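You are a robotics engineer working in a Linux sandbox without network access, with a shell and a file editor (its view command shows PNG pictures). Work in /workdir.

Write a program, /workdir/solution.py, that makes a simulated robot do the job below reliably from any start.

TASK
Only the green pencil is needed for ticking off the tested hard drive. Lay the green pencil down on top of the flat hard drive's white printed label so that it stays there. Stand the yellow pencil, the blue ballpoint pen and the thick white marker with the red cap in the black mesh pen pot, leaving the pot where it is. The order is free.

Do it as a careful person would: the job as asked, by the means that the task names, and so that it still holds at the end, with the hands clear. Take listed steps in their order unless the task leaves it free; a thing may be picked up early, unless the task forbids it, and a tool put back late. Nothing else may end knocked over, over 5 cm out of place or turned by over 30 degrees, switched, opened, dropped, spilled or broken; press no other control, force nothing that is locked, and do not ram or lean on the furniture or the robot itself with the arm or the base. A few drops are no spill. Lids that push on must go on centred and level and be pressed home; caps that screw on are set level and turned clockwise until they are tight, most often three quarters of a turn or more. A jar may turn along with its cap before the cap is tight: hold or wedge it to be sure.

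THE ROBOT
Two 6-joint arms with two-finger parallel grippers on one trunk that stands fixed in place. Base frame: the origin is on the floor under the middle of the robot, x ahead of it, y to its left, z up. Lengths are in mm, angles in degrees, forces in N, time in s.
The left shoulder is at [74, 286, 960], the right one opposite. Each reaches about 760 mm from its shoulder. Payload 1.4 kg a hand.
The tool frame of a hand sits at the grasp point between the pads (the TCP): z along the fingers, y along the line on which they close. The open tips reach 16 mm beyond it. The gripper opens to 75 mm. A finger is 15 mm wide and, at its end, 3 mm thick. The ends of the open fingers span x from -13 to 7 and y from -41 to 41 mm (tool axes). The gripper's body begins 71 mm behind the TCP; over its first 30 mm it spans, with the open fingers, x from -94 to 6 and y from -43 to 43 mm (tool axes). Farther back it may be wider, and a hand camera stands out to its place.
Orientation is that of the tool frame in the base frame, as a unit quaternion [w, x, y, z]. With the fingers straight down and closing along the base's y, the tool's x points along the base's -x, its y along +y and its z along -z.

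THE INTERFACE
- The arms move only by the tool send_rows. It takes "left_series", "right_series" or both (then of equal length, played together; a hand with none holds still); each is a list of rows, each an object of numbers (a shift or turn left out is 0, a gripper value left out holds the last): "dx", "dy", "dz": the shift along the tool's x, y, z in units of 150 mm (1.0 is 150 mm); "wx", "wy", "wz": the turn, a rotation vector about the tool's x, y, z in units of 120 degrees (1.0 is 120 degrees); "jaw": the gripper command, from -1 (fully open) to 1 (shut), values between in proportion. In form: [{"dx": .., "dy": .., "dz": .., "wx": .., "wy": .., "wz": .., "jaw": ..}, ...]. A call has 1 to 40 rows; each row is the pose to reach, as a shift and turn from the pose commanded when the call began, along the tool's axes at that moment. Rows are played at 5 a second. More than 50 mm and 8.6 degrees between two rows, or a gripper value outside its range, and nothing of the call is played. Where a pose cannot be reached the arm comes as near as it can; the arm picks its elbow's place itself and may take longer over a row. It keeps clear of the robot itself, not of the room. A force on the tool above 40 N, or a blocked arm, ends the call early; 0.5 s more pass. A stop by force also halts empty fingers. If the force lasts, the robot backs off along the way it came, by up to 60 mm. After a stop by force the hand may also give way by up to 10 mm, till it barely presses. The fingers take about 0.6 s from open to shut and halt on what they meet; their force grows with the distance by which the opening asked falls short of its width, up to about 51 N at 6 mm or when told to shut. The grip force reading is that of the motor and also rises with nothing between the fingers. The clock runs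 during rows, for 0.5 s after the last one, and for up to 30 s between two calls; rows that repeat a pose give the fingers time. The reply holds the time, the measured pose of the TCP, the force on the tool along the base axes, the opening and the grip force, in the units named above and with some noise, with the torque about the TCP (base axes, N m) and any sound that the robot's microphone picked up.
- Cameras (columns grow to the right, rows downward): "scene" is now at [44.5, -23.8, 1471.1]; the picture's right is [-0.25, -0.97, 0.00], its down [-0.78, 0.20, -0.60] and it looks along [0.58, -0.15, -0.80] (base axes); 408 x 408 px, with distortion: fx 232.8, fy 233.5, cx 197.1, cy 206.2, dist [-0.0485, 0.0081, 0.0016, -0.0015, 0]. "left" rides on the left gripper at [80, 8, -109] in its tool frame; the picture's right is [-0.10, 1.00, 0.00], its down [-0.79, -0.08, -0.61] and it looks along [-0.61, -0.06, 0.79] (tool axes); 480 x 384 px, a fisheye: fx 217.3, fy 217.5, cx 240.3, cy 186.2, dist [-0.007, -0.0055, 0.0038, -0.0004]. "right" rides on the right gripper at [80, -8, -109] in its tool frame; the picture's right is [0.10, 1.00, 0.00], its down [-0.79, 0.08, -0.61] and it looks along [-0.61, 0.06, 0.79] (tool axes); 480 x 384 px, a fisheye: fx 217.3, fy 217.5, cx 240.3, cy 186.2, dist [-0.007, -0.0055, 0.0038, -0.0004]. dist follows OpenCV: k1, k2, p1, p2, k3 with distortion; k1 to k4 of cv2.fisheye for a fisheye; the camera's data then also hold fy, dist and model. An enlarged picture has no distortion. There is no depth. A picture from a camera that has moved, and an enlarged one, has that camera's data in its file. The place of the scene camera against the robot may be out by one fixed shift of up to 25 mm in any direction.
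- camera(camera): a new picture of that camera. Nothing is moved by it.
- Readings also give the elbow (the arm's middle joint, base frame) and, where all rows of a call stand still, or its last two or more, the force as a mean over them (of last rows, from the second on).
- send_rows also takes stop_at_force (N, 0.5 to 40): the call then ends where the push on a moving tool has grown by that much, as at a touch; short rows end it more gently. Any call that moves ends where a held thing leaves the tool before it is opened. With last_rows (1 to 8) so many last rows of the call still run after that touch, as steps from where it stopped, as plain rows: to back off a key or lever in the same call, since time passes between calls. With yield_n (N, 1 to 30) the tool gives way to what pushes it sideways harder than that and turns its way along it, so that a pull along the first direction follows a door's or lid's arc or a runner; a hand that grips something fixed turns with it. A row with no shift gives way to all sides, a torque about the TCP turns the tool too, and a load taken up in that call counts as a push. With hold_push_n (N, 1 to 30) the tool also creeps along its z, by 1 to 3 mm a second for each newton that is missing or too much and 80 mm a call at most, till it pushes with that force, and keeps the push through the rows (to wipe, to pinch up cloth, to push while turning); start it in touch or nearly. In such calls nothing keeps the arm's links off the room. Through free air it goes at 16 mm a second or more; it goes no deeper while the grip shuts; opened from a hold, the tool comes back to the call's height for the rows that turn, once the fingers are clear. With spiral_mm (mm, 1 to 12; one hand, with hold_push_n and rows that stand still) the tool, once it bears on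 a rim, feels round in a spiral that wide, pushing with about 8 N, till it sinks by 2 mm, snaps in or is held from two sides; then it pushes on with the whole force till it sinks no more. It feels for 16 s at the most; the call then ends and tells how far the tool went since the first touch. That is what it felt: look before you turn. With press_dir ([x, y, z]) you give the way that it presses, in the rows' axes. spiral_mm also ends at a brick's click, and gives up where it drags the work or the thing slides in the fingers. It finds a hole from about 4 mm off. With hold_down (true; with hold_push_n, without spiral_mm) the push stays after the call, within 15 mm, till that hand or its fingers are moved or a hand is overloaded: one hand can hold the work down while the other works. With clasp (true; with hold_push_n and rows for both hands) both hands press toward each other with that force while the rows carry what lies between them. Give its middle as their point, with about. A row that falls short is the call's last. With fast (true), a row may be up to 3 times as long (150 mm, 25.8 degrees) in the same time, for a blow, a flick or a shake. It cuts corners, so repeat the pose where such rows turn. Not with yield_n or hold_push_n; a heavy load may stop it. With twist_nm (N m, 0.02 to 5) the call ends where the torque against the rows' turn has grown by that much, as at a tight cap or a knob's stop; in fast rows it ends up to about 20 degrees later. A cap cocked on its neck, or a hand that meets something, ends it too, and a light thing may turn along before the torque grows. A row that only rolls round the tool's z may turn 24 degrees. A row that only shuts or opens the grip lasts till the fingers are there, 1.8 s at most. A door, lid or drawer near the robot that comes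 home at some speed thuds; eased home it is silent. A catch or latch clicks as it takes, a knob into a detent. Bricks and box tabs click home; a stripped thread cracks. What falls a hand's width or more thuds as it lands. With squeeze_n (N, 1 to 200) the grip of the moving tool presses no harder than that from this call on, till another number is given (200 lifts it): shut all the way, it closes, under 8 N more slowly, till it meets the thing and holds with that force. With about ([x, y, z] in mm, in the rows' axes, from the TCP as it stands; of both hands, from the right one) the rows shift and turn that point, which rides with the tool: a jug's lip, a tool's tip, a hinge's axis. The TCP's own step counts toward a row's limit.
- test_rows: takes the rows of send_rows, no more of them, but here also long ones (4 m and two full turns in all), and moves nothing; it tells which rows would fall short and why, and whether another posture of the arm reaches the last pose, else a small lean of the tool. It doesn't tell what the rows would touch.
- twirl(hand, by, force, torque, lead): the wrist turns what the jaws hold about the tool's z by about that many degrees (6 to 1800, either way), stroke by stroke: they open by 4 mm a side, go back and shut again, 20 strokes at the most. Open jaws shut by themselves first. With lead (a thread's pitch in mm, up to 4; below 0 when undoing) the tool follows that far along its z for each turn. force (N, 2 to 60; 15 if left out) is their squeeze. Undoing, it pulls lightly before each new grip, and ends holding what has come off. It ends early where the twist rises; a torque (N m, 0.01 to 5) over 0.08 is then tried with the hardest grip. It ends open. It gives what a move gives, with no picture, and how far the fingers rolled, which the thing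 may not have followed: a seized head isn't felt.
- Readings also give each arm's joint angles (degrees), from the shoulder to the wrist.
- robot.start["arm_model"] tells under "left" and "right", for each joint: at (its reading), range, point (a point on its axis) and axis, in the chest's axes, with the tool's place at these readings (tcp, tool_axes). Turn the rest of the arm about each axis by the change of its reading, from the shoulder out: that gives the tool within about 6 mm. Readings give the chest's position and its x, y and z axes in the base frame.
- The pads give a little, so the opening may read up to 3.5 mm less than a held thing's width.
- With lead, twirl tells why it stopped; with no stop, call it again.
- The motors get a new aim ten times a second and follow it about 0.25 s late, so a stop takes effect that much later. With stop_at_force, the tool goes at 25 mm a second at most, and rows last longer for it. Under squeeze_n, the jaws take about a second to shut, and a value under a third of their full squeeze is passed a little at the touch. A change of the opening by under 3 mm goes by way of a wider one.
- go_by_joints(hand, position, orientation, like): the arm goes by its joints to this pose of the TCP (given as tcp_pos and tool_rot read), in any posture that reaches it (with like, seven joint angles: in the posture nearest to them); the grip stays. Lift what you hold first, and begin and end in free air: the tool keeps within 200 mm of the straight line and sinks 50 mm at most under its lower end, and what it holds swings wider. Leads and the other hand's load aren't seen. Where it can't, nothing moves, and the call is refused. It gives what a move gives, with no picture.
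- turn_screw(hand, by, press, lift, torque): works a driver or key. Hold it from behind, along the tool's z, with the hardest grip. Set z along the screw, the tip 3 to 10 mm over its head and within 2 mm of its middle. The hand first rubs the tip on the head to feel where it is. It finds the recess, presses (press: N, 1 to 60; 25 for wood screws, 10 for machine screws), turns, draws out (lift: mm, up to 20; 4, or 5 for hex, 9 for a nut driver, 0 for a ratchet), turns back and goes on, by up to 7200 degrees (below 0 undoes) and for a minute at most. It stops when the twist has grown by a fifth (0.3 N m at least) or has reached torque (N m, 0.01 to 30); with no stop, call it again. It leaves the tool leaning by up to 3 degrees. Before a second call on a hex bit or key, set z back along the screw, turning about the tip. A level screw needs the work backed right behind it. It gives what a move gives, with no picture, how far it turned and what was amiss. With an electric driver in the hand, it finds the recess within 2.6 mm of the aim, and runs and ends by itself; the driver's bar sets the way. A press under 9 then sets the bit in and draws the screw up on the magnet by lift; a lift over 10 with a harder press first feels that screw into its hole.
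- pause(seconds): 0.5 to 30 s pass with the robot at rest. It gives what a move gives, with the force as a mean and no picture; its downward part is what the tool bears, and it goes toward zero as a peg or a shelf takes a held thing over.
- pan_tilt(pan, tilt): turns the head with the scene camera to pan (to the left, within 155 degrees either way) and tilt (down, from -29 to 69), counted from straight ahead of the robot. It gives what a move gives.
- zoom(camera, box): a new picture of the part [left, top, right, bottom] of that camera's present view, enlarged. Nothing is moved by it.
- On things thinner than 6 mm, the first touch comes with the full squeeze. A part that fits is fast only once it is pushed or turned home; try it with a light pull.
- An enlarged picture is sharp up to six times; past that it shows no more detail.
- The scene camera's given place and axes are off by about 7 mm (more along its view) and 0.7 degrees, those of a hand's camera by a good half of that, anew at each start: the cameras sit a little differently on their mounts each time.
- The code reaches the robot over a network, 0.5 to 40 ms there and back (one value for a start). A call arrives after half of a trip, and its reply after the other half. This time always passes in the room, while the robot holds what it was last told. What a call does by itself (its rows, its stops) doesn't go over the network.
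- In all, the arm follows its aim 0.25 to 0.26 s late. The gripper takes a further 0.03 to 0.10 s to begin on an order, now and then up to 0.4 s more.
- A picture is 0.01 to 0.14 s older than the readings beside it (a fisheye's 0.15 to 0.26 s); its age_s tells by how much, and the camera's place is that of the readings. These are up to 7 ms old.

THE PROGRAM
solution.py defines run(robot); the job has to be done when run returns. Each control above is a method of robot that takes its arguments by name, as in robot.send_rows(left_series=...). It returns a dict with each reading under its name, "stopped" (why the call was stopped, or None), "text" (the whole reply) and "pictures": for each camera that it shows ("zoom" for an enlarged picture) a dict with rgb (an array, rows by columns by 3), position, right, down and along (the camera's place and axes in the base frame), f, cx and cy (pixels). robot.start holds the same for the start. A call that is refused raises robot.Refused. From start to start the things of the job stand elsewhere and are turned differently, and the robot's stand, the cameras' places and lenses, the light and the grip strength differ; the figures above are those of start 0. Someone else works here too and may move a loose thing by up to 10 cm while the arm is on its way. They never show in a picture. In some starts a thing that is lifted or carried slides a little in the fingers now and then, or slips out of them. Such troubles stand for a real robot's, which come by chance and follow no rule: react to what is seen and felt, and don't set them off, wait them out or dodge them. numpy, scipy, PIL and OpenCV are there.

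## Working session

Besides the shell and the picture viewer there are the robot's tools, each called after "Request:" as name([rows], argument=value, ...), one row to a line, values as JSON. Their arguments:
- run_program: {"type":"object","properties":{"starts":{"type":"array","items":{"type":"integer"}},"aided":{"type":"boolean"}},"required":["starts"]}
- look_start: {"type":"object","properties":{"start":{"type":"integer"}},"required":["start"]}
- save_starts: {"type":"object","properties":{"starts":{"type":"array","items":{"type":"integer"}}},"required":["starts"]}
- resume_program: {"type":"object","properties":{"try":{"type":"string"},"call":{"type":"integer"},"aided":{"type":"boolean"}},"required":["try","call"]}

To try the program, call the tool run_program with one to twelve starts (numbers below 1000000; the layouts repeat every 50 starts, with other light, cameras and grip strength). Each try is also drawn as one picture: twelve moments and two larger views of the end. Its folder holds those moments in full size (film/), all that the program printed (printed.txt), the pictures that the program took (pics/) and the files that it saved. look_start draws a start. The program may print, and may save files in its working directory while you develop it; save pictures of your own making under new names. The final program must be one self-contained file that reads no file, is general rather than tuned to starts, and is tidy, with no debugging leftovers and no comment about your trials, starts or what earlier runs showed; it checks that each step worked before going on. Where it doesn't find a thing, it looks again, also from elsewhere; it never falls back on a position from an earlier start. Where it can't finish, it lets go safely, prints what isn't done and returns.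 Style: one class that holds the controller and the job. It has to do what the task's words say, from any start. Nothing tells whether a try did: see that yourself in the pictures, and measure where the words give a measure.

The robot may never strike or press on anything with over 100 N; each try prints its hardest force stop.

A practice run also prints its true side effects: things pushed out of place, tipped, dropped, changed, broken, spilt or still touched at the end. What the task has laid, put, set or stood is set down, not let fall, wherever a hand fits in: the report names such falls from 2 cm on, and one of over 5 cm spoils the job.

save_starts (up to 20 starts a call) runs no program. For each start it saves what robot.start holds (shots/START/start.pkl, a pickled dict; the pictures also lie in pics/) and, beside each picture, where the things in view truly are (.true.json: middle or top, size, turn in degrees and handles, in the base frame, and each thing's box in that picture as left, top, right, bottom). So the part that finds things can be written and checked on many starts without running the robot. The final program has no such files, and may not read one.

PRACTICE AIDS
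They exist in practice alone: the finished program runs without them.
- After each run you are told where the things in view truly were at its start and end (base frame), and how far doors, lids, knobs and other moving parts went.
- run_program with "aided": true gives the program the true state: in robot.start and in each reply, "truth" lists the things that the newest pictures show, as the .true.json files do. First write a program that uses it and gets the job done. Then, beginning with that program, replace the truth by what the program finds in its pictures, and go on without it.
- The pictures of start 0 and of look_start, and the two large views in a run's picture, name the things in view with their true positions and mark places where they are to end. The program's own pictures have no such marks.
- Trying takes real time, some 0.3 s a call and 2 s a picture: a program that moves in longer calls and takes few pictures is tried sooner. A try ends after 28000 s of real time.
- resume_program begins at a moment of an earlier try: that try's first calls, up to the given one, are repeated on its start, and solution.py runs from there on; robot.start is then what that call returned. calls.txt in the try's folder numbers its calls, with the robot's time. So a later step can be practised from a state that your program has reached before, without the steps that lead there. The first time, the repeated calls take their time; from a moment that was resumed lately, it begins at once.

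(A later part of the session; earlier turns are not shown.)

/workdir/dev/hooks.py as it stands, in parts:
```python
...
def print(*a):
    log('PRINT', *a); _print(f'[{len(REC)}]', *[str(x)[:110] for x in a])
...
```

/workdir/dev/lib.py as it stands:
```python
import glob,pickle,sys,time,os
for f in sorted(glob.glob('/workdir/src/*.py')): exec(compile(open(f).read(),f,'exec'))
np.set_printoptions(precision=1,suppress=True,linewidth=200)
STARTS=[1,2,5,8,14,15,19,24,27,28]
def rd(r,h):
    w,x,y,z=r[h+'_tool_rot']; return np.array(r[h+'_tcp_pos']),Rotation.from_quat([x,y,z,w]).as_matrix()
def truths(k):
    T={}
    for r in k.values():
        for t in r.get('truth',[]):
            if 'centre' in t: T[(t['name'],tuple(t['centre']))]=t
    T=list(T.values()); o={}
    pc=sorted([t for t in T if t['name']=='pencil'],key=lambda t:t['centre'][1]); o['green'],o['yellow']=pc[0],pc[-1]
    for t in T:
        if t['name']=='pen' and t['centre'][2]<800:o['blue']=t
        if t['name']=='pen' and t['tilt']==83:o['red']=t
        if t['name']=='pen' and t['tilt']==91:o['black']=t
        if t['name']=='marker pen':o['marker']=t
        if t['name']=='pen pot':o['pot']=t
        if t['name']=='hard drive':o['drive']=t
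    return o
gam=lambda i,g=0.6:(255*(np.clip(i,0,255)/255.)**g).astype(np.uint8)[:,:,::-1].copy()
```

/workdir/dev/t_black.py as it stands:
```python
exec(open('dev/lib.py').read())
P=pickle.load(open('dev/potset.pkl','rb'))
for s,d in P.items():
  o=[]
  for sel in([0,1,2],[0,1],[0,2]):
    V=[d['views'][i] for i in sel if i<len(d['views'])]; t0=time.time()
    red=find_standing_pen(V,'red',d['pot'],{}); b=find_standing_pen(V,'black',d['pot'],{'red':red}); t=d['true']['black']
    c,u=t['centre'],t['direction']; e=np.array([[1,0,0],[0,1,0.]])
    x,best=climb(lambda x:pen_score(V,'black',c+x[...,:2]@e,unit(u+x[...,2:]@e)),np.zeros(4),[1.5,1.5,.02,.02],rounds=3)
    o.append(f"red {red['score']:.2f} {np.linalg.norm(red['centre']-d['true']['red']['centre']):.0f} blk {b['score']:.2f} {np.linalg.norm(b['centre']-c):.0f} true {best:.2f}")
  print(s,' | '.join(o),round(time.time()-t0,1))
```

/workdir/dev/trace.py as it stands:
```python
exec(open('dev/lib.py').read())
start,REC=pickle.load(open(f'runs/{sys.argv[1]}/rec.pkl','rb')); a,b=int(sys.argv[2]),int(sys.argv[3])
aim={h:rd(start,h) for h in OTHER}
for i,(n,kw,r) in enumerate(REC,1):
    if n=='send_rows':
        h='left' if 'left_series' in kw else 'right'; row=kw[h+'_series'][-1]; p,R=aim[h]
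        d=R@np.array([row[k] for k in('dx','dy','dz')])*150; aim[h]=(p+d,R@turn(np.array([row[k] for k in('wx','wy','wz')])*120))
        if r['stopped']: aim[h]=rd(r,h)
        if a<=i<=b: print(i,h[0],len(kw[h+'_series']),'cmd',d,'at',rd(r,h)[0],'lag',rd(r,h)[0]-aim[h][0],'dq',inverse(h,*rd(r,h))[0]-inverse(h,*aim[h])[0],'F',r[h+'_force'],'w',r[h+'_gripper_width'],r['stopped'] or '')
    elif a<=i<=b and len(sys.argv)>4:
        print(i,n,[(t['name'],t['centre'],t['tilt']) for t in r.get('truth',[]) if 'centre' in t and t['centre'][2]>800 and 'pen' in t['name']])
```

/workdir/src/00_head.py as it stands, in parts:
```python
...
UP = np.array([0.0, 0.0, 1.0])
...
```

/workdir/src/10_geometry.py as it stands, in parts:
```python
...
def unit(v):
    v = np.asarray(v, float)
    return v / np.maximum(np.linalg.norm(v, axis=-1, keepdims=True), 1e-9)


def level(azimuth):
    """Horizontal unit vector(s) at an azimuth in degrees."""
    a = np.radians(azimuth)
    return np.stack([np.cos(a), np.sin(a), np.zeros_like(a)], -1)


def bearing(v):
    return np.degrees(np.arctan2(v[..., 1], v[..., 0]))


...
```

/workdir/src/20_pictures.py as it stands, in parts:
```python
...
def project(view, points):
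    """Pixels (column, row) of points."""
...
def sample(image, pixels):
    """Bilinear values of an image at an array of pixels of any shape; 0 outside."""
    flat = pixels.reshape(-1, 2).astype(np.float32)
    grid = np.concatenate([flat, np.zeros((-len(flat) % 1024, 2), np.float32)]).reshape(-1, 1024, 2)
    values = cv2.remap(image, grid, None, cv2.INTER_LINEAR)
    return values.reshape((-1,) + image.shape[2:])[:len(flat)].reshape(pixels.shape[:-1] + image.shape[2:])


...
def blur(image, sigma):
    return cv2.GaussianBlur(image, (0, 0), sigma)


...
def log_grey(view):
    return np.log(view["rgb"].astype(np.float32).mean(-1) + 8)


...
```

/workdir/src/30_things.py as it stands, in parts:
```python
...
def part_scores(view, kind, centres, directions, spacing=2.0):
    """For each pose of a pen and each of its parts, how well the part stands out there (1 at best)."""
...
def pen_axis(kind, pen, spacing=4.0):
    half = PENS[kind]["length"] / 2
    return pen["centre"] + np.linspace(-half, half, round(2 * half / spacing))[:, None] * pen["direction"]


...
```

```bash
cd /workdir && cat runs/009_start8/log.txt && ls runs/009_start8 runs/009_start8/film && cat runs/009_start8/printed.txt | tail -5
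```

```text
[15] mount left [ 1.2 -0.6 -3. ]
[16] mount right [-0.3 -1.9  1. ]
[16]   pot [565.7  77.1] 0.65
[16] survey lift -8 pot [565.7  77.1 760. ] label 0.36 {'blue': 0.92, 'marker': 0.93, 'yellow': 0.87, 'green': 0.81} 6s
[18] look left [  7.1 -16.2  -2.8  -0.    0.8   2.9] d [0. 0. 0. 0. 0. 0.]
[20] look right [  7.1 -23.4  -7.1  -2.6   3.3  -1.5] d [0. 0. 0. 0. 0. 0.]
[23]   pot [566.1  77.5] 0.66
[23] standing red 0.97 8deg err [-2.9 -0.3 -0.7] tt83; black 0.34 36deg err [-18.6  21.9 -13.6] tt83  
[25] PLAN blue left 1 pitch 0.0  1s
[28] look left [ 9.3 -8.9 -4.1  1.2 -0.3  2.7] d [ 2.2  7.4 -1.3  1.2 -1.  -0.1]
[28]   seen blue 0.88 [ 0.2 -1.3  0. ] -0.6
[33] touch [ 1.5 -2.3  9.5] [-0.8 -0.8 -0.1] F [2.3, -2.5, -0.3]
[34] grip 0.0 31.7
[34] PRINT Trying again: the left hand does not hold the pen
[49]   pot [565.7  76.9] 0.66
[49] survey lift -8 pot [565.7  76.9 760. ] label 0.35 {'blue': 0.87, 'marker': 0.93, 'yellow': 0.87, 'green': 0.81} 5s
[49] PLAN blue left 1 pitch 0.0  1s
[52] look left [ 9.3 -9.5 -4.5  1.2 -0.3  2.7] d [ 0.  -0.6 -0.4 -0.  -0.  -0. ]
[52]   seen blue 0.75 [ 1.4 -1.8  0. ] 1.1
[58] touch [ 1.1 -2.1  2.3] [-0.2 -0.1 -0.1] F [0.1, -0.1, 0.8]
[59] grip 8.9 26.5
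[60]   insertion cost 2.4 gap 14 az -50 tilt 91 rise 154
[64] look right [  6.1 -21.3  -9.1  -2.1   3.9  -1.4] d [-1.   2.1 -2.   0.5  0.6  0.2]
[66]   pot [565.6  77.8] 0.66
[66] held blue 0.72 [ 2.2 -7.9  4.8  0.4 -4.7] err [-0.3 -1.4 -3.5] tt84
[66]   insertion cost 3.7 gap 18 az -50 tilt 91 rise 154
[73] PRINT Trying again: something is in the way of the left hand
[79] look left [  6.9 -19.8  -1.2   0.2   0.2   3.2] d [ -2.5 -10.3   3.3  -1.    0.5   0.5]
[85] touch [ 0.8  0.3 -1.2] [ 0.2 -0.  -0.1] F [0.0, 0.1, 2.0]
[100]   pot [566.1  78.4] 0.67
[100] survey lift -8 pot [566.1  78.4 760. ] label 0.36 {'blue': 0.92, 'marker': 0.93, 'yellow': 0.87, 'green': 0.81} 4s
[100] PLAN blue left 1 pitch 10.0  1s
[103] look left [  6.7 -19.4  -0.9   0.2  -0.3   3. ] d [-0.1  0.4  0.2 -0.  -0.6 -0.1]
[103]   seen blue 0.93 [ 0.5 -1.3  0. ] 0.2
[110] touch [ 0.1 -1.8 -1.9] [ 0.2 -0.1  0.1] F [-2.1, 0.1, 2.4]
[111] grip 11.2 22.8
[112]   insertion cost 2.1 gap 16 az -31 tilt 80 rise 154
[116] look right [  7.1 -20.6  -9.5  -1.4   4.4  -1. ] d [ 1.   0.7 -0.5  0.8  0.4  0.3]
[118]   pot [566.2  79.9] 0.57
[118] held blue 0.62 [ 5.6 -0.2 -2.4  1.6 -0.1] err [-0.8 -1.9 -2.5] tt91
[118]   insertion cost 2.3 gap 20 az -30 tilt 82 rise 154
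[125] PRINT Trying again: something is in the way of the left hand
[130] look left [  7.3 -21.6  -0.8   0.2  -0.2   2.7] d [ 0.6 -2.3  0.1  0.   0.2 -0.3]
[136] touch [-0.4  1.  -1.1] [0.3 0.  0.1] F [2.1, 0.4, 2.4]
[151]   pot [566.   78.5] 0.67
[151] survey lift -8 pot [566.   78.5 760. ] label 0.36 {'blue': 0.92, 'marker': 0.94, 'yellow': 0.87, 'green': 0.81} 4s
[151] PLAN blue left 1 pitch 10.0  1s
[154] look left [  6.9 -19.5  -1.    0.2  -0.3   3. ] d [-0.4  2.1 -0.2  0.  -0.1  0.4]
[154]   seen blue 0.93 [ 0.3 -0.8  0. ] 0.5
[161] touch [ 0.1  0.2 -2.1] [ 0.1  0.  -0. ] F [-0.4, 0.3, 2.6]
[162] grip 11.2 21.1
[163]   insertion cost 2.1 gap 15 az -31 tilt 80 rise 154
[167] look right [  6.9 -22.9  -9.4  -1.8   3.9  -1.6] d [-0.2 -2.3  0.2 -0.4 -0.5 -0.5]
[169]   pot [567.1  79.6] 0.64
[169] held blue 0.61 [ 3.4  5.6  0.3  1.7 -2.8] err [ 2.8  0.7 -1.1] tt91
[169]   insertion cost 2.6 gap 17 az -30 tilt 82 rise 154
[177] touch [0.8 0.5 5.5] [-0.  -0.5 -0.1] F [-0.1, 1.7, 3.3]
[182]   pot [566.8  79.6] 0.58
[182] standing blue 0.56 12deg err [ 3.4  1.1 -0.4] tt80; red 0.74 33deg err [2.2 1.9 0.7] tt98; black 0.46 28deg err [ -0.8 -10.8  -7.3] tt80  
[195]   pot [566.   78.3] 0.63
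[195] survey lift -8 pot [566.   78.3 760. ] label 0.35 {'marker': 0.93, 'yellow': 0.87, 'green': 0.81} 4s
[195] PLAN marker left 1 pitch 0.0  2s
[198] look left [  8.8 -17.7  -0.6  -1.1   1.    2.6] d [ 2.   1.8  0.4 -1.3  1.2 -0.4]
[198]   seen marker 0.91 [-1.1 -1.1  0. ] 0.2
[203] touch [ 0.9 -0.7  3.2] [ 0.2 -0.1 -0.1] F [1.5, 1.5, 2.9]
[204] grip 15.8 21.8
[205]   insertion cost 6.8 gap 14 az 40 tilt 89 rise 154
[209] look right [  5.5 -19.3  -8.4  -1.6   4.2  -1.3] d [-1.4  3.6  1.   0.1  0.4  0.3]
[211]   pot [566.6  80.9] 0.33
[211] held marker 0.47 [ 6.   3.5  3.4 -1.2 -1.7] err [-2.4 -1.9 -1.4] tt91
[211]   insertion cost 7.5 gap 19 az 40 tilt 88 rise 154
[221] touch [ 0.2  0.  -0.8] [-0.2  0.1 -0.2] F [-2.6, 1.8, 3.4]
[226]   pot [567.3  79.3] 0.53
[226] standing marker 0.66 1deg err [-0.7 -4.3  0.5] tt90; blue 0.52 11deg err [ 3.3  0.3 -0.3] tt81; red 0.77 32deg err [-0.8 -0.3  1.3] tt96; black 0.45 2deg err [ 37.6 -12.3  12. ] tt96  
[239]   pot [566.9  77.5] 0.59
[239] survey lift -8 pot [566.9  77.5 760. ] label 0.35 {'yellow': 0.87, 'green': 0.81} 4s
[239] PLAN yellow left 1 pitch 0.0  1s
[242] look left [ 11.  -15.5  -0.2  -0.1   0.4   2.7] d [ 2.2  2.3  0.4  1.  -0.6  0.1]
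[242]   seen yellow 0.82 [1.  1.5 0. ] 0.3
[249] touch [-0.6  0.5 -0.8] [-0.  -0.1 -0.1] F [-1.2, -0.1, 3.1]
[250] grip 6.6 38.1
[251]   insertion cost 1.9 gap 14 az -70 tilt 92 rise 154
[256] look right [  6.9 -20.4 -10.   -1.3   4.3  -1. ] d [ 1.3 -1.1 -1.7  0.4  0.1  0.3]
[258]   pot [567.  79.] 0.48
[258] held yellow 0.75 [ 2.7 -6.8  0.   0.4 -2.8] err [ 0.3 -0.7 -3.5] tt92
[258]   insertion cost 2.8 gap 16 az -70 tilt 92 rise 154
[268] touch [-1.9  0.2 -3.8] [-0. -0.  0.] F [-4.2, 0.3, 3.2]
[273]   pot [566.8  79.1] 0.48
[273] standing marker 0.64 3deg err [ 2.  -3.3  0.4] tt90; yellow 0.74 8deg err [ 0.  -1.4  0.2] tt97; blue 0.43 6deg err [4.5 3.2 0.6] tt84; red 0.68 32deg err [ 0.5 -1.8  1.2] tt92; black 0.40 28deg err [ 14.8 -14.7   2.9] tt72  
[286]   pot [566.6  77.5] 0.57
[286] survey lift -8 pot [566.6  77.5 760. ] label 0.35 {'green': 0.81} 3s
[286] PLAN green right 1 pitch 10.0  0s
[289] look right [  5.6 -19.9  -2.6  -2.2   2.9  -1.5] d [-1.3  0.4  7.4 -0.9 -1.4 -0.5]
[289]   seen green 0.90 [0.3 1.9 0. ] -0.3
[296] touch [ 1.2  1.  -2.2] [ 0.1 -0.2 -0.1] F [-0.5, -0.4, 2.8]
[297] grip 6.3 37.0
[302] look right [  5.8 -16.7  -6.4  -1.5   3.   -1.1] d [ 0.1  3.3 -3.7  0.7  0.1  0.4]
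[302]   seen label 0.31 [ 0.1 -0.2  0. ]
[309] touch [ 0.5 -0.1 -2.1] [0.  0.1 0. ] F [-2.7, -0.4, 2.4]
[324]   pot [566.8  77.4] 0.57
[324] survey lift -8 pot [566.8  77.4 760. ] label 0.36 {'green': 0.88} 3s
[324] PRINT Done.
runs/009_start8:
calls.txt
dbg_018_look.jpg
dbg_020_look.jpg
dbg_023_pot.jpg
dbg_028_look.jpg
dbg_052_look.jpg
dbg_064_look.jpg
dbg_066_held.jpg
dbg_079_look.jpg
dbg_103_look.jpg
dbg_116_look.jpg
dbg_118_held.jpg
dbg_130_look.jpg
dbg_154_look.jpg
dbg_167_look.jpg
dbg_169_held.jpg
dbg_182_pot.jpg
dbg_198_look.jpg
dbg_209_look.jpg
dbg_211_held.jpg
dbg_226_pot.jpg
dbg_242_look.jpg
dbg_256_look.jpg
dbg_258_held.jpg
dbg_273_pot.jpg
dbg_289_look.jpg
dbg_302_look.jpg
film
film.png
log.txt
pics
printed.txt
rec.pkl
solution.py

runs/009_start8/film:
00_0s.png
01_27s.png
02_58s.png
03_92s.png
04_123s.png
05_159s.png
06_204s.png
07_243s.png
08_302s.png
09_374s.png
10_444s.png
11_502s.png
[34] Trying again: the left hand does not hold the pen
[73] Trying again: something is in the way of the left hand
[125] Trying again: something is in the way of the left hand
[324] Done.
```

```bash
cd /workdir && cat > dev/show_pot2.py <<'EOF'
exec(open('dev/lib.py').read())
P=pickle.load(open('dev/potset.pkl','rb'))
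rows=[]
for s in map(int,sys.argv[1:]):
    d=P[s]; ims=[]
    for v in d['views']:
        im=gam(v['rgb'],0.6)
        for k,p in d['true'].items():
            for q in project(v,pen_axis(k,p,142)): cv2.circle(im,tuple(q.astype(int).tolist()),2,(255,0,255),-1)
        ims.append(cv2.resize(im,(int(im.shape[1]*480/im.shape[0]),480)))
    r=np.hstack(ims); rows.append(np.pad(r,((0,0),(0,max(0,1700-r.shape[1])),(0,0)))[:,:1700])
cv2.imwrite('/tmp/p.png',np.vstack(rows))
EOF
python3 dev/show_pot2.py 1 2 8 && python3 dev/t_black.py
```

```text
1 red 0.82 2 blk 0.28 26 true 0.28 | red 0.84 2 blk 0.35 42 true 0.32 | red 0.81 1 blk 0.36 25 true 0.27 0.2
2 red 0.66 4 blk 0.27 24 true 0.21 | red 0.90 4 blk 0.30 23 true 0.27 | red 0.60 3 blk 0.35 24 true 0.28 0.2
5 red 0.84 2 blk 0.37 5 true 0.35 | red 0.85 3 blk 0.38 10 true 0.41 | red 0.88 1 blk 0.28 45 true 0.37 0.2
8 red 0.97 3 blk 0.34 31 true 0.37 | red 1.01 3 blk 0.44 3 true 0.45 | red 0.96 3 blk 0.30 2 true 0.34 0.2
14 red 0.82 2 blk 0.39 3 true 0.35 | red 0.80 2 blk 0.30 18 true 0.39 | red 0.81 2 blk 0.29 5 true 0.30 0.2
15 red 0.84 2 blk 0.38 6 true 0.30 | red 0.87 1 blk 0.40 6 true 0.36 | red 0.86 2 blk 0.45 6 true 0.37 0.2
19 red 0.90 1 blk 0.27 36 true 0.32 | red 0.90 3 blk 0.35 23 true 0.37 | red 0.98 2 blk 0.38 53 true 0.27 0.2
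24 red 0.92 2 blk 0.32 32 true 0.35 | red 0.91 1 blk 0.44 4 true 0.38 | red 0.96 2 blk 0.42 23 true 0.31 0.2
27 red 0.85 2 blk 0.33 5 true 0.35 | red 0.88 3 blk 0.32 28 true 0.34 | red 0.85 3 blk 0.33 53 true 0.32 0.2
28 red 0.95 4 blk 0.33 1 true 0.29 | red 0.98 4 blk 0.39 20 true 0.33 | red 0.96 3 blk 0.29 21 true 0.23 0.2
```

View /tmp/p.png

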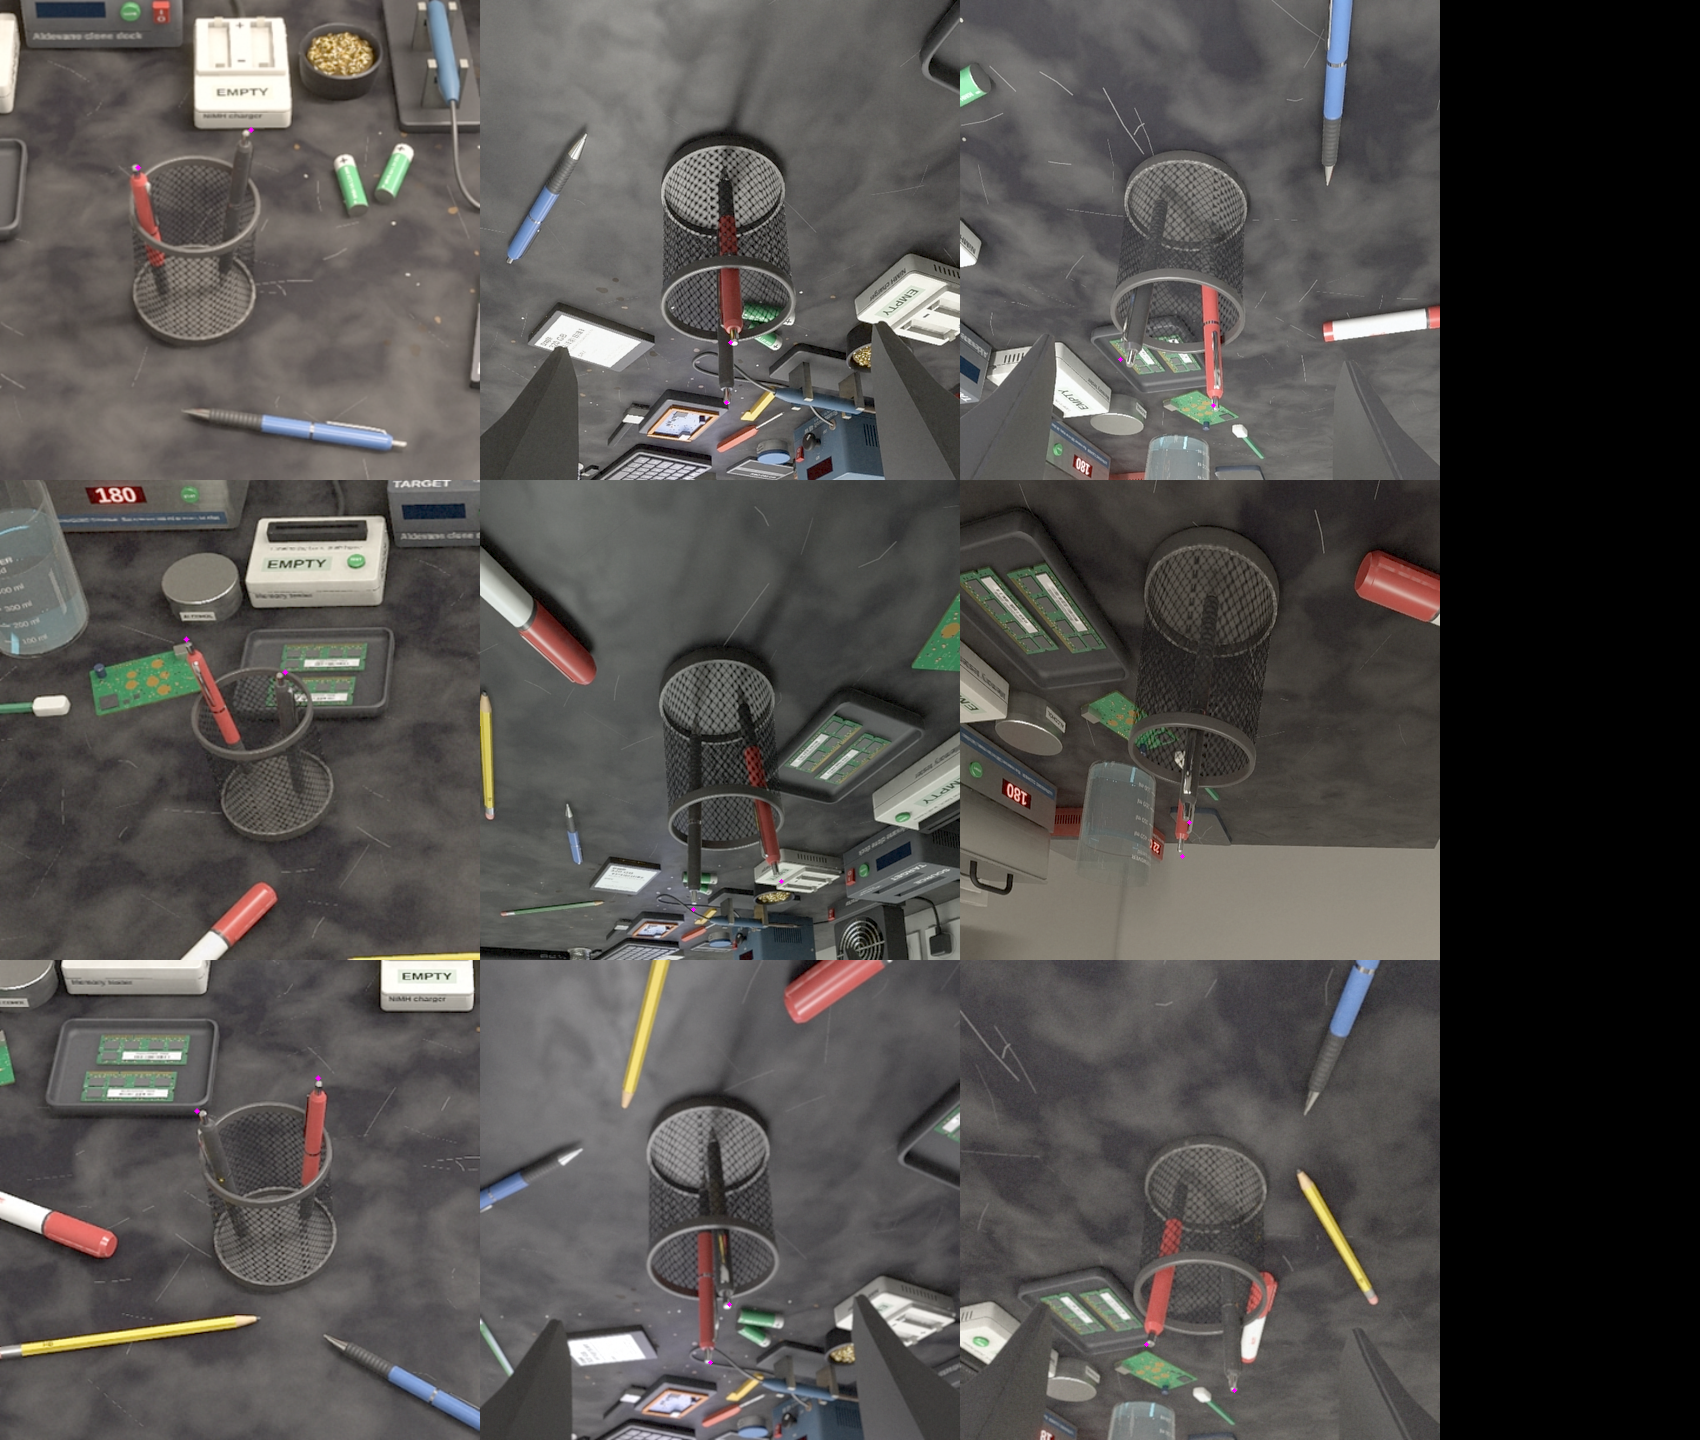

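```bash
cd /workdir && cat > dev/t_black2.py <<'EOF'
exec(open('dev/lib.py').read())
P=pickle.load(open('dev/potset.pkl','rb'))
ang=np.arange(0,360,2.)
def poses(pot,ang,foot=20,top=32):
    f=pot+foot*level(ang)+4*UP; up=unit(pot+top*level(ang)+98*UP-f); return f+71*up,-up
def feats(v,c,d):
    g=blur(log_grey(v),0.7).astype(np.float32)
    side=unit(np.cross(d,c-v['position']))[...,None,:]
    st=np.arange(10,124,1.5)-71
    ax=c[...,None,:]+st[:,None]*d[...,None,:]
    S=lambda o:sample(g,project(v,ax+o*side))
    inner=np.mean([S(o) for o in(-3,0,3)],0); outl=(S(-7)+S(-9))/2; outr=(S(7)+S(9))/2
    dark=np.clip((np.minimum(outl,outr)-inner)/0.25,-1,1).mean(-1)
    dark2=np.clip(((outl+outr)/2-inner)/0.25,-1,1).mean(-1)
    return dark,dark2
for s,d in P.items():
    t=d['true']['black']; ta=bearing(t['centre']-d['pot']); ra=bearing(d['true']['red']['centre']-d['pot']); o=[]
    da=(ang-ta+180)%360-180; dr=(ang-ra+180)%360-180
    res={}
    for name in('outline','button','dark','dark2','all'): res[name]=[]
    for foot in(16,20,24):
      for top in(30,32,34):
        c,dd=poses(d['pot'],ang,foot,top)
        ps=np.mean([part_scores(v,'black',c,dd) for v in d['views']],0); f=np.mean([feats(v,c,dd) for v in d['views']],0)
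        for name,val in zip(res,(ps[:,0],ps[:,1],f[0],f[1],ps[:,0]+f[1]+0.2*ps[:,1])): res[name].append(val)
    for name,val in res.items():
        val=np.max(val,0); good=val[abs(da)<12].max(); m=(abs(da)>25)&(abs(dr)>20)
        o.append(f'{name} {good:.2f}/{val[m].max():.2f}')
    print(s,' | '.join(o), np.linalg.norm((t['centre']-d['pot'])[:2]).round(1))
EOF
python3 dev/t_black2.py
```

```text
1 outline 0.23/0.15 | button 0.30/0.31 | dark -0.10/-0.02 | dark2 0.34/0.42 | all 0.50/0.41 28.2
2 outline 0.18/0.21 | button 0.35/0.34 | dark 0.27/0.06 | dark2 0.58/0.47 | all 0.76/0.61 27.7
5 outline 0.37/0.22 | button 0.24/0.31 | dark 0.30/0.00 | dark2 0.64/0.45 | all 0.81/0.62 27.7
8 outline 0.36/0.19 | button 0.37/0.30 | dark 0.07/-0.09 | dark2 0.46/0.49 | all 0.76/0.60 28.5
14 outline 0.23/0.16 | button 0.49/0.21 | dark 0.02/-0.12 | dark2 0.38/0.39 | all 0.63/0.37 28.7
15 outline 0.29/0.19 | button 0.32/0.29 | dark 0.21/-0.02 | dark2 0.48/0.47 | all 0.79/0.55 28.3
19 outline 0.30/0.19 | button 0.17/0.33 | dark 0.37/0.05 | dark2 0.65/0.48 | all 0.96/0.60 28.0
24 outline 0.30/0.25 | button 0.38/0.34 | dark 0.24/-0.08 | dark2 0.56/0.38 | all 0.90/0.36 28.0
27 outline 0.21/0.19 | button 0.44/0.29 | dark 0.01/-0.07 | dark2 0.36/0.28 | all 0.58/0.30 28.2
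28 outline 0.29/0.18 | button 0.21/0.33 | dark 0.30/0.10 | dark2 0.55/0.39 | all 0.74/0.47 28.0
```

```bash
cd /workdir && cat > dev/t_black3.py <<'EOF'
exec(open('dev/lib.py').read())
P=pickle.load(open('dev/potset.pkl','rb'))
ang=np.arange(0,360,3.)
def poses(pot,ang,foot=20,top=32):
    f=pot+foot*level(ang)+4*UP; up=unit(pot+top*level(ang)+98*UP-f); return f+71*up,-up
def feats(v,c,d):
    if 'g' not in v:
        v['g']=blur(log_grey(v),0.7).astype(np.float32)
        mm=v['f']/np.linalg.norm(c.mean(0)-v['position'])
        v['gb']=blur(log_grey(v),1.0*mm).astype(np.float32)
    g=v['g']; gb=v['gb']
    side=unit(np.cross(d,c-v['position']))[...,None,:]
    st=np.arange(10,124,1.0)-71
    ax=c[...,None,:]+st[:,None]*d[...,None,:]
    S=lambda o,im=g:sample(im,project(v,ax+o*side))
    inner=np.mean([S(o,gb) for o in(-3,0,3)],0); outl=S(-7.5,gb); outr=S(7.5,gb)
    dark=np.clip((np.minimum(outl,outr)-inner)/0.25,-1,1).mean(-1)
    darkp=np.clip((np.minimum(outl,outr)-inner)/0.25,0,1).mean(-1)
    darkm=np.minimum(np.clip((outl-inner)/0.25,-1,1).mean(-1),np.clip((outr-inner)/0.25,-1,1).mean(-1))
    darkq=np.minimum(np.clip((outl-inner)/0.15,-.3,1).mean(-1),np.clip((outr-inner)/0.15,-.3,1).mean(-1))
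    rough=lambda o:np.clip(np.abs(np.diff(S(o),axis=-1))/0.08,0,1).mean(-1)
    sm=np.minimum(rough(-8),rough(8))-(rough(-3)+rough(0)+rough(3))/3
    return dark,darkp,darkm,darkq,sm
names=['outline','button','dark','darkp','darkm','darkq','smooth']
D={}
for s,d in P.items():
    t=d['true']['black']; ta=bearing(t['centre']-d['pot']); ra=bearing(d['true']['red']['centre']-d['pot'])
    da=(ang-ta+180)%360-180; dr=(ang-ra+180)%360-180
    F=[]
    for foot in(16,20,24):
      for top in(30,32,34):
        c,dd=poses(d['pot'],ang,foot,top)
        F.append([np.concatenate([part_scores(v,'black',c,dd).T,feats(v,c,dd)]) for v in d['views']])
    D[s]=(np.array(F),da,dr)
def ev(w):
    out=[]
    for sel in([0,1,2],[0,1],[0,2],[0]):
        m=[]
        for s,(F,da,dr) in D.items():
            val=np.einsum('pvfa,f->pva',F,np.array(w,float))[:,sel].mean(1).max(0)
            m.append(val[abs(da)<12].max()-val[(abs(da)>25)&(abs(dr)>20)].max())
        out.append(f'{min(m):+.2f} {np.mean(m):.2f}')
    return ' | '.join(out)
for i,n in enumerate(names): print(n,ev(np.eye(7)[i]))
for w in([.5,0,.5,0,0,0,0],[.5,0,0,.5,0,0,0],[.5,0,0,0,.5,0,0],[.5,0,0,0,0,.5,0],[.45,.1,0,0,0,.45,0],[.3,.1,0,0,0,.3,.3],[.3,.1,0,0.3,0,0,.3],[0,.1,0,0,0,.45,.45]): print(w,ev(w))
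EOF
python3 dev/t_black3.py
```

```text
outline +0.01 0.08 | -0.03 0.07 | -0.06 0.02 | -0.17 -0.02
button -0.16 0.01 | -0.29 -0.00 | -0.26 -0.01 | -0.51 -0.08
dark -0.07 0.19 | -0.04 0.19 | -0.21 0.06 | -0.33 0.03
darkp +0.06 0.15 | +0.07 0.15 | -0.05 0.07 | -0.12 0.03
darkm -0.11 0.15 | -0.13 0.18 | -0.16 0.07 | -0.35 0.02
darkq -0.05 0.13 | -0.06 0.16 | -0.11 0.07 | -0.27 0.03
smooth +0.03 0.08 | -0.03 0.04 | -0.00 0.08 | -0.16 0.02
[0.5, 0, 0.5, 0, 0, 0, 0] +0.07 0.19 | +0.10 0.19 | -0.05 0.08 | -0.15 0.05
[0.5, 0, 0, 0.5, 0, 0, 0] +0.11 0.15 | +0.06 0.15 | -0.04 0.05 | -0.10 0.04
[0.5, 0, 0, 0, 0.5, 0, 0] +0.04 0.16 | +0.05 0.17 | -0.01 0.09 | -0.17 0.05
[0.5, 0, 0, 0, 0, 0.5, 0] +0.06 0.15 | +0.05 0.16 | -0.01 0.08 | -0.17 0.05
[0.45, 0.1, 0, 0, 0, 0.45, 0] +0.08 0.15 | +0.05 0.15 | +0.00 0.08 | -0.11 0.07
[0.3, 0.1, 0, 0, 0, 0.3, 0.3] +0.09 0.14 | +0.08 0.13 | +0.05 0.10 | -0.02 0.09
[0.3, 0.1, 0, 0.3, 0, 0, 0.3] +0.10 0.14 | +0.10 0.13 | +0.03 0.08 | -0.07 0.07
[0, 0.1, 0, 0, 0, 0.45, 0.45] +0.04 0.12 | +0.04 0.12 | +0.04 0.08 | -0.06 0.07
```

```bash
cd /workdir && python3 dev/trace.py 009_start8 26 34; echo; python3 dev/trace.py 009_start8 50 60; echo; python3 dev/trace.py 009_start8 163 180;  echo; python3 dev/trace.py 009_start8 205 224; echo; python3 dev/trace.py 009_start8 287 311
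```

```text
26 l 29 cmd [ -51.8 -490.9 -316.2] at [419.6 -40.6 858. ] lag [1.4 0.3 4.2] dq [ 0.3 -0.8  0.4 -0.4 -0.5 -0.3] F [-1.6, 3.0, 0.0] w 74.9 
27 l 4 cmd [ -1.4  -0.3 -29.2] at [417.7 -40.6 831.1] lag [0.9 0.7 6.6] dq [ 0.2 -1.3  1.  -0.4 -0.3 -0.2] F [-4.2, 5.3, 0.2] w 74.9 
29 l 3 cmd [0. 0. 0.] at [416.8 -40.1 827.2] lag [-0.   1.2  2.7] dq [ 0.1 -0.7  0.8 -0.3 -0.2 -0.1] F [0.1, -0.2, 0.0] w 26.1 
30 l 3 cmd [ -1.4  -7.8 -19.1] at [414.9 -45.4 798.4] lag [-0.5  3.7 -7. ] dq [0.2 0.8 0.1 0.1 0.2 0. ] F [8.1, -9.5, -2.2] w 26.1 
31 l 2 cmd [ 0.5 -2.5 -4.3] at [415.1 -48.3 795. ] lag [-0.7  3.3 -6.1] dq [ 0.1  0.6  0.3 -0.1  0.2  0. ] F [4.6, -5.1, -0.9] w 26.1 
32 l 2 cmd [ 0.3  0.4 -9.9] at [415.8 -49.  790.2] lag [-0.3  2.2 -0.9] dq [ 0.  -0.2  0.7 -0.3  0.4 -0.1] F [0.7, -0.1, -0.6] w 26.1 
33 l 2 cmd [ 0. -0. -3.] at [416.9 -50.2 789.6] lag [0.8 1.  1.5] dq [ 0.1 -0.5  0.6 -0.4  0.3 -0. ] F [2.3, -2.5, -0.3] w 26.1 
34 l 3 cmd [0. 0. 0.] at [416.2 -50.1 789.8] lag [0.1 1.1 1.7] dq [ 0.1 -0.4  0.5 -0.2  0.1 -0.1] F [0.9, -0.3, 1.4] w 0.0 

50 l 29 cmd [ -61.3 -493.7 -314.9] at [408.2 -43.3 859.3] lag [-0.5  0.4  4.2] dq [ 0.1 -0.6  0.2  0.1 -0.2 -0.4] F [-6.0, 6.6, 0.0] w 74.9 
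51 l 4 cmd [  0.5  -0.4 -29.2] at [409.1 -45.  831.8] lag [-0.  -0.9  5.9] dq [ 0.1 -1.2  0.8 -0.4 -0.4 -0.2] F [-4.4, 5.8, 1.3] w 74.9 
53 l 3 cmd [0. 0. 0.] at [410.  -43.9 828. ] lag [0.9 0.2 2.1] dq [ 0.1 -0.2 -0.   0.   0.1 -0. ] F [0.8, 1.2, 1.6] w 26.1 
54 l 3 cmd [ -1.4   0.9 -19.5] at [410.3 -45.  813.6] lag [ 2.5 -1.8  7.2] dq [-0.  -0.7 -0.3  0.1  0.2  0.2] F [0.0, 0.0, 1.4] w 26.1 
55 l 3 cmd [ -1.7   2.  -19.1] at [407.5 -41.4 791.6] lag [ 1.4 -0.2  4.3] dq [ 0.  -0.5 -0.1  0.2  0.3  0.2] F [-3.5, 3.9, 1.3] w 26.1 
56 l 2 cmd [ 1.1 -1.6 -6.1] at [409.5 -45.  787.6] lag [ 2.3 -2.1  6.4] dq [-0.  -0.3 -0.8  0.6  0.2  0.2] F [0.1, 0.1, 1.7] w 26.1 
57 l 2 cmd [-0.  0. -3.] at [409.1 -44.6 784.2] lag [ 1.9 -1.7  6. ] dq [-0.1 -0.2 -1.   0.8  0.3  0.2] F [-1.6, 0.0, 1.1] w 26.1 
58 l 2 cmd [-0. -0. -3.] at [409.7 -45.1 782.8] lag [ 2.5 -2.2  7.6] dq [-0.  -0.4 -1.   0.8  0.2  0.2] F [0.1, -0.1, 0.8] w 26.1 
59 l 3 cmd [0. 0. 0.] at [408.7 -43.8 779.2] lag [ 1.5 -0.9  4. ] dq [-0.  -0.4 -0.1  0.   0.2  0.1] F [0.6, -1.5, 1.5] w 8.9 
60 l 9 cmd [ 0. -0. 85.] at [405.5 -39.3 849. ] lag [ -1.7   3.6 -11.2] dq [ 0.1  0.5  1.6 -1.   0.2  0.2] F [1.6, -0.8, -1.9] w 8.9 

163 l 9 cmd [ 0. -0. 85.] at [490.6 388.2 845. ] lag [-2.8  1.8 -9.3] dq [ 0.2  1.1  0.3 -0.4  0.3 -0.1] F [0.6, -0.6, -1.4] w 11.2 
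164 l 28 cmd [  70. -256.  202.] at [ 565.6  131.8 1050.3] lag [ 2.2  1.3 -6. ] dq [ 0.1  0.7 -0.3  0.5  0.2  0.4] F [5.7, -0.2, 0.8] w 11.2 
165 l 3 cmd [ -2.7  -2.2 -14. ] at [ 561.7  129.4 1040.9] lag [ 1.   1.2 -1.4] dq [ 0.   0.2 -0.1  0.2  0.3  0.1] F [3.4, -0.4, 1.2] w 11.2 
166 r 20 cmd [  26.9  318.9 -120.5] at [ 495.8 -132.6 1051.7] lag [-1.1 -1.5  2.2] dq [-0.  -1.   1.2 -0.8 -0.3  0.2] F [-9.6, -1.0, -4.3] w 74.9 
170 l 3 cmd [-0.6 -3.5 -9. ] at [ 560.   125.8 1039.7] lag [-0.1  1.1  6.4] dq [ 0.2 -0.6 -0.3  0.4 -0.2 -0.2] F [0.9, 0.7, 2.0] w 11.2 
171 l 4 cmd [  0.2  -1.2 -34.3] at [ 560.9  125.3 1003.8] lag [0.5 1.7 4.8] dq [ 0.3 -0.5 -0.4  0.7 -0.2 -0.2] F [1.2, 0.4, 1.3] w 11.2 
172 l 3 cmd [ -1.3  -1.8 -23.4] at [560.5 123.3 979.8] lag [1.4 1.5 4.2] dq [ 0.2 -0.3 -0.4  0.4 -0.1 -0.2] F [0.2, -0.6, 2.4] w 11.2 
173 l 4 cmd [ -1.6  -0.9 -24.3] at [558.4 121.5 955.1] lag [0.9 0.6 3.8] dq [ 0.1 -0.4 -0.2  0.3  0.1 -0.1] F [1.1, 0.3, 3.0] w 11.2 
174 l 4 cmd [ -0.1  -0.3 -24.6] at [559.2 121.3 931. ] lag [1.8 0.7 4.3] dq [ 0.1 -0.4 -0.5  0.7  0.1 -0.1] F [-0.3, 0.0, 2.2] w 11.2 
175 l 4 cmd [ -1.6  -1.2 -25.4] at [557.7 120.  905.9] lag [1.9 0.6 4.6] dq [ 0.1 -0.6 -0.4  0.9  0.   0. ] F [0.1, 0.3, 1.6] w 11.2 
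176 l 3 cmd [ -0.4  -0.5 -14.3] at [557.5 119.8 891.9] lag [2.1 0.9 4.9] dq [ 0.1 -0.8 -0.5  1.2  0.   0.1] F [0.6, 0.5, 2.3] w 11.2 
177 l 2 cmd [-0.1 -0.1 -3. ] at [557.9 119.7 891.1] lag [2.6 1.  7.1] dq [ 0.2 -0.8 -0.4  0.6 -0.1  0.2] F [-0.1, 1.7, 3.3] w 11.2 
178 l 3 cmd [0. 0. 0.] at [558.  119.5 890.3] lag [2.7 0.8 6.3] dq [ 0.2 -0.6 -0.4  0.5 -0.1  0.2] F [0.4, 0.7, 1.8] w 20.1 
179 l 8 cmd [ 2.   3.5 77. ] at [556.8 122.6 951.7] lag [-0.5  0.4 -9.3] dq [-0.1  1.   0.5 -0.8  0.5  0.1] F [-1.4, -0.3, -2.9] w 20.1 
180 l 15 cmd [-87.3 327.8 209. ] at [ 472.8  448.5 1170.5] lag [ 2.8 -1.5  0.5] dq [-0.2  0.6 -0.2 -0.6 -0.4  0.2] F [3.1, 0.3, 0.5] w 74.9 

205 l 9 cmd [ 0.  0. 85.] at [587.9 311.8 848.2] lag [-1.7  0.5 -8.1] dq [ 0.1  0.9  0.2 -0.1 -0.2  0.1] F [-3.7, 0.1, -1.5] w 15.8 
206 l 31 cmd [ -10.1 -243.1  198.1] at [ 579.6   69.9 1060.1] lag [0.1 1.6 5.7] dq [ 0.1 -0.5 -0.1 -0.3  0.1  0.1] F [0.3, 0.8, 2.6] w 15.8 
207 l 4 cmd [ -0.9  -1.  -25.7] at [ 579.2   69.2 1034.9] lag [0.6 1.9 6.2] dq [ 0.2 -0.6 -0.2  0.2 -0.  -0.2] F [1.0, 0.7, 1.3] w 15.8 
208 r 20 cmd [  17.7  279.3 -160.6] at [ 487.4 -172.6 1010.9] lag [-0.3 -1.9  1.5] dq [-0.1 -0.6  0.4 -0.4 -0.4  0.4] F [-4.8, 0.7, -1.9] w 74.9 
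212 l 2 cmd [-0.1 -2.3 -2.1] at [ 578.9   68.1 1026.5] lag [ 0.4  3.2 -0.1] dq [ 0.3 -0.3  0.2  0.9 -0.  -0.8] F [-2.7, 3.9, -0.4] w 15.8 
213 l 3 cmd [ -0.9  -0.6 -20.3] at [ 580.1   66.  1012.8] lag [2.5 1.6 6.4] dq [ 0.3 -0.1 -0.7 -0.4 -0.1  0.6] F [0.2, 0.1, 1.2] w 15.8 
214 l 4 cmd [ -3.1   2.4 -31.5] at [575.9  67.3 981.7] lag [1.4 0.5 6.8] dq [ 0.1 -0.4 -0.4 -0.6 -0.   0.7] F [0.7, 0.1, 1.7] w 15.8 
215 l 4 cmd [  0.1   1.9 -25.4] at [576.2  68.2 956.2] lag [ 1.6 -0.5  6.7] dq [ 0.1 -0.2 -0.6 -0.7  0.   1.1] F [0.4, -0.4, 2.4] w 15.8 
216 l 4 cmd [ -1.2   1.9 -24.9] at [574.5  69.9 929.3] lag [ 1.1 -0.6  4.7] dq [ 0.  -0.2 -0.7  0.7  0.2 -0.1] F [-0.4, 0.5, 0.2] w 15.8 
217 l 3 cmd [ -0.5   1.  -22.9] at [573.6  71.  907.5] lag [ 0.7 -0.6  5.8] dq [-0.  -0.4 -0.5  0.1  0.3  0.4] F [-0.7, 0.4, 1.6] w 15.8 
218 l 3 cmd [ -0.2   0.4 -15.1] at [573.4  71.3 893.4] lag [ 0.7 -0.6  6.8] dq [-0.  -0.8 -0.3  1.   0.2 -0.2] F [-0.7, 0.3, 1.1] w 15.8 
219 l 2 cmd [-0.1  0.1 -3. ] at [573.3  71.3 888.5] lag [ 0.7 -0.7  4.9] dq [-0.  -0.6 -0.5  1.6  0.2 -0.4] F [-0.6, 1.0, 1.5] w 15.8 
220 l 2 cmd [-0.1  0.1 -3. ] at [573.1  71.7 886.7] lag [ 0.6 -0.4  6.1] dq [-0.  -0.7 -0.3  1.2  0.2 -0.1] F [-2.0, 0.4, 2.0] w 15.8 
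221 l 2 cmd [-0.1  0.1 -3. ] at [573.4  71.6 885.6] lag [ 1.  -0.6  8. ] dq [ 0.  -1.  -0.2  1.3  0.1 -0.4] F [-2.6, 1.8, 3.4] w 15.8 
222 l 3 cmd [0. 0. 0.] at [573.4  71.9 882.6] lag [ 1.  -0.3  5. ] dq [ 0.  -0.5 -0.3  0.7  0.1 -0.2] F [-1.9, 1.2, 2.2] w 24.8 
223 l 8 cmd [ 3.1 -2.6 77. ] at [574.6  71.8 943. ] lag [ -0.9   2.2 -11.6] dq [ 0.1  1.   0.5 -0.   0.1 -0.4] F [3.7, -3.3, -3.1] w 24.8 
224 l 23 cmd [-105.5  380.4  215.4] at [ 471.2  449.5 1171.6] lag [ 1.2 -0.5  1.6] dq [-0.2  0.2 -0.1 -0.6  0.2 -0.3] F [5.1, 0.3, 0.3] w 74.9 

287 r 29 cmd [  13.1  175.6 -307.5] at [ 481.6 -275.   863.6] lag [-1.5 -0.6  1.1] dq [-0.2 -0.8  1.  -0.8  0.4  0.1] F [-3.6, -0.9, 1.0] w 74.9 
288 r 4 cmd [  1.5   0.6 -26.1] at [ 486.8 -273.5  841.3] lag [2.3 0.3 4.8] dq [-0.2 -0.6 -0.3  0.1  0.6  0.1] F [-0.9, -0.6, 1.4] w 74.9 
290 r 3 cmd [0. 0. 0.] at [ 486.5 -273.3  840.2] lag [2.  0.5 3.7] dq [-0.2 -0.5 -0.1 -0.1  0.5 -0.1] F [0.2, 0.1, 0.5] w 23.8 
291 r 4 cmd [ -2.2  -1.5 -32.1] at [ 484.9 -274.5  810.4] lag [2.6 0.8 6. ] dq [ 0.1 -0.5 -0.6  0.6 -0.3  0.3] F [-1.9, -0.5, 1.3] w 23.8 
292 r 3 cmd [ -0.6  -0.3 -16.3] at [ 483.9 -275.6  794. ] lag [ 2.2 -0.   5.9] dq [ 0.  -0.7 -0.3  0.5 -0.3 -0.1] F [-0.3, -0.4, 1.5] w 23.8 
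293 r 2 cmd [ 0.4  0.8 -8.9] at [ 484.5 -274.4  784.4] lag [2.4 0.4 5.1] dq [ 0.1 -0.4 -0.6  0.7 -0.2  0. ] F [-1.9, 0.0, 1.4] w 23.8 
294 r 2 cmd [-0. -0. -3.] at [ 485.  -274.1  781.3] lag [2.9 0.7 5. ] dq [ 0.1 -0.3 -0.8  0.9 -0.3  0.1] F [-1.9, -0.3, 0.6] w 23.8 
295 r 2 cmd [-0. -0. -3.] at [ 485.5 -273.3  778.3] lag [3.4 1.5 5. ] dq [ 0.2 -0.4 -0.5  0.3 -0.2  0.1] F [2.1, 0.5, 0.4] w 23.8 
296 r 2 cmd [-0.  0. -3.] at [ 485.5 -273.8  777.9] lag [3.4 1.  7.6] dq [ 0.1 -0.8 -0.6  0.7 -0.2  0.1] F [-0.5, -0.4, 2.8] w 23.8 
297 r 3 cmd [0. 0. 0.] at [ 484.  -275.3  777.7] lag [ 1.9 -0.5  7.4] dq [ 0.1 -0.9 -0.3  0.8 -0.4  0.2] F [0.9, 0.3, 3.3] w 6.3 
298 r 9 cmd [ 0.  0. 85.] at [ 479.2 -276.3  847.3] lag [-2.9 -1.5 -8. ] dq [ 0.   0.8  0.7 -0.7 -0.4  0.2] F [0.7, 0.3, -1.7] w 6.3 
299 r 40 cmd [64.1 64.1  3.7] at [ 546.1 -210.1  862.5] lag [-0.1  0.6  3.5] dq [ 0.1 -0.9  0.8 -0.6 -0.1 -0.5] F [-6.4, 0.1, -0.4] w 6.3 
300 r 12 cmd [47.  -4.7  5.6] at [ 592.9 -214.4  869.1] lag [-0.3  1.1  4.5] dq [ 0.2 -0.6  0.1  0.  -0.3 -0.7] F [-4.0, 0.3, 0.6] w 6.3 
301 r 4 cmd [  0.3  -1.1 -29.5] at [ 593.9 -214.7  840.5] lag [0.4 1.9 5.3] dq [ 0.4 -0.4 -0.5  0.5 -0.6 -0.2] F [2.5, 1.1, 1.2] w 6.3 
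303 r 3 cmd [ -0.8  -4.1 -19.2] at [ 595.2 -218.6  822.3] lag [2.5 2.  6.3] dq [ 0.3 -0.2 -1.   0.6 -0.2  0.1] F [4.5, 0.4, 0.3] w 6.3 
304 r 3 cmd [ -2.1  -0.2 -15. ] at [ 591.5 -219.3  804.7] lag [0.9 1.5 3.6] dq [ 0.1 -0.6  0.4 -0.3  0.3  0.3] F [3.0, -0.6, 1.3] w 6.3 
305 r 2 cmd [ 1.6  0.5 -6.4] at [ 594.4 -219.3  800.7] lag [2.2 0.9 6. ] dq [ 0.  -0.3 -0.6  0.5  0.2  0.3] F [-1.0, -0.2, 1.1] w 6.3 
306 r 2 cmd [ 0.  0. -3.] at [ 595.  -219.3  798.9] lag [2.8 0.9 7.2] dq [ 0.  -0.7 -0.2  0.   0.3  0.3] F [-0.5, -0.9, 1.3] w 6.3 
307 r 2 cmd [-0.  0. -3.] at [ 594.1 -218.9  796.4] lag [1.9 1.3 7.7] dq [ 0.  -0.8 -0.   0.2  0.4  0.3] F [-4.9, -0.2, 0.7] w 6.3 
308 r 2 cmd [-0. -0. -3.] at [ 593.2 -219.2  792.2] lag [1.  1.  6.5] dq [ 0.  -0.7 -0.   0.3  0.3  0.3] F [-7.3, 0.9, 0.6] w 6.3 
309 r 2 cmd [-0.  0. -3.] at [ 593.6 -218.9  791.2] lag [1.4 1.3 8.5] dq [ 0.1 -0.7 -0.5  0.8  0.3  0.2] F [-2.7, -0.4, 2.4] w 6.3 
310 r 3 cmd [0. 0. 0.] at [ 593.5 -219.   791.2] lag [1.3 1.2 8.5] dq [ 0.1 -0.7 -0.5  0.8  0.1  0.2] F [-5.7, 0.4, 1.2] w 15.2 
311 r 9 cmd [ 0. -0. 85.] at [ 592.  -219.2  864.8] lag [-0.2  1.  -2.9] dq [ 0.   0.5 -0.2  0.1  0.3  0.2] F [-3.0, 0.2, -0.8] w 15.2 
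```

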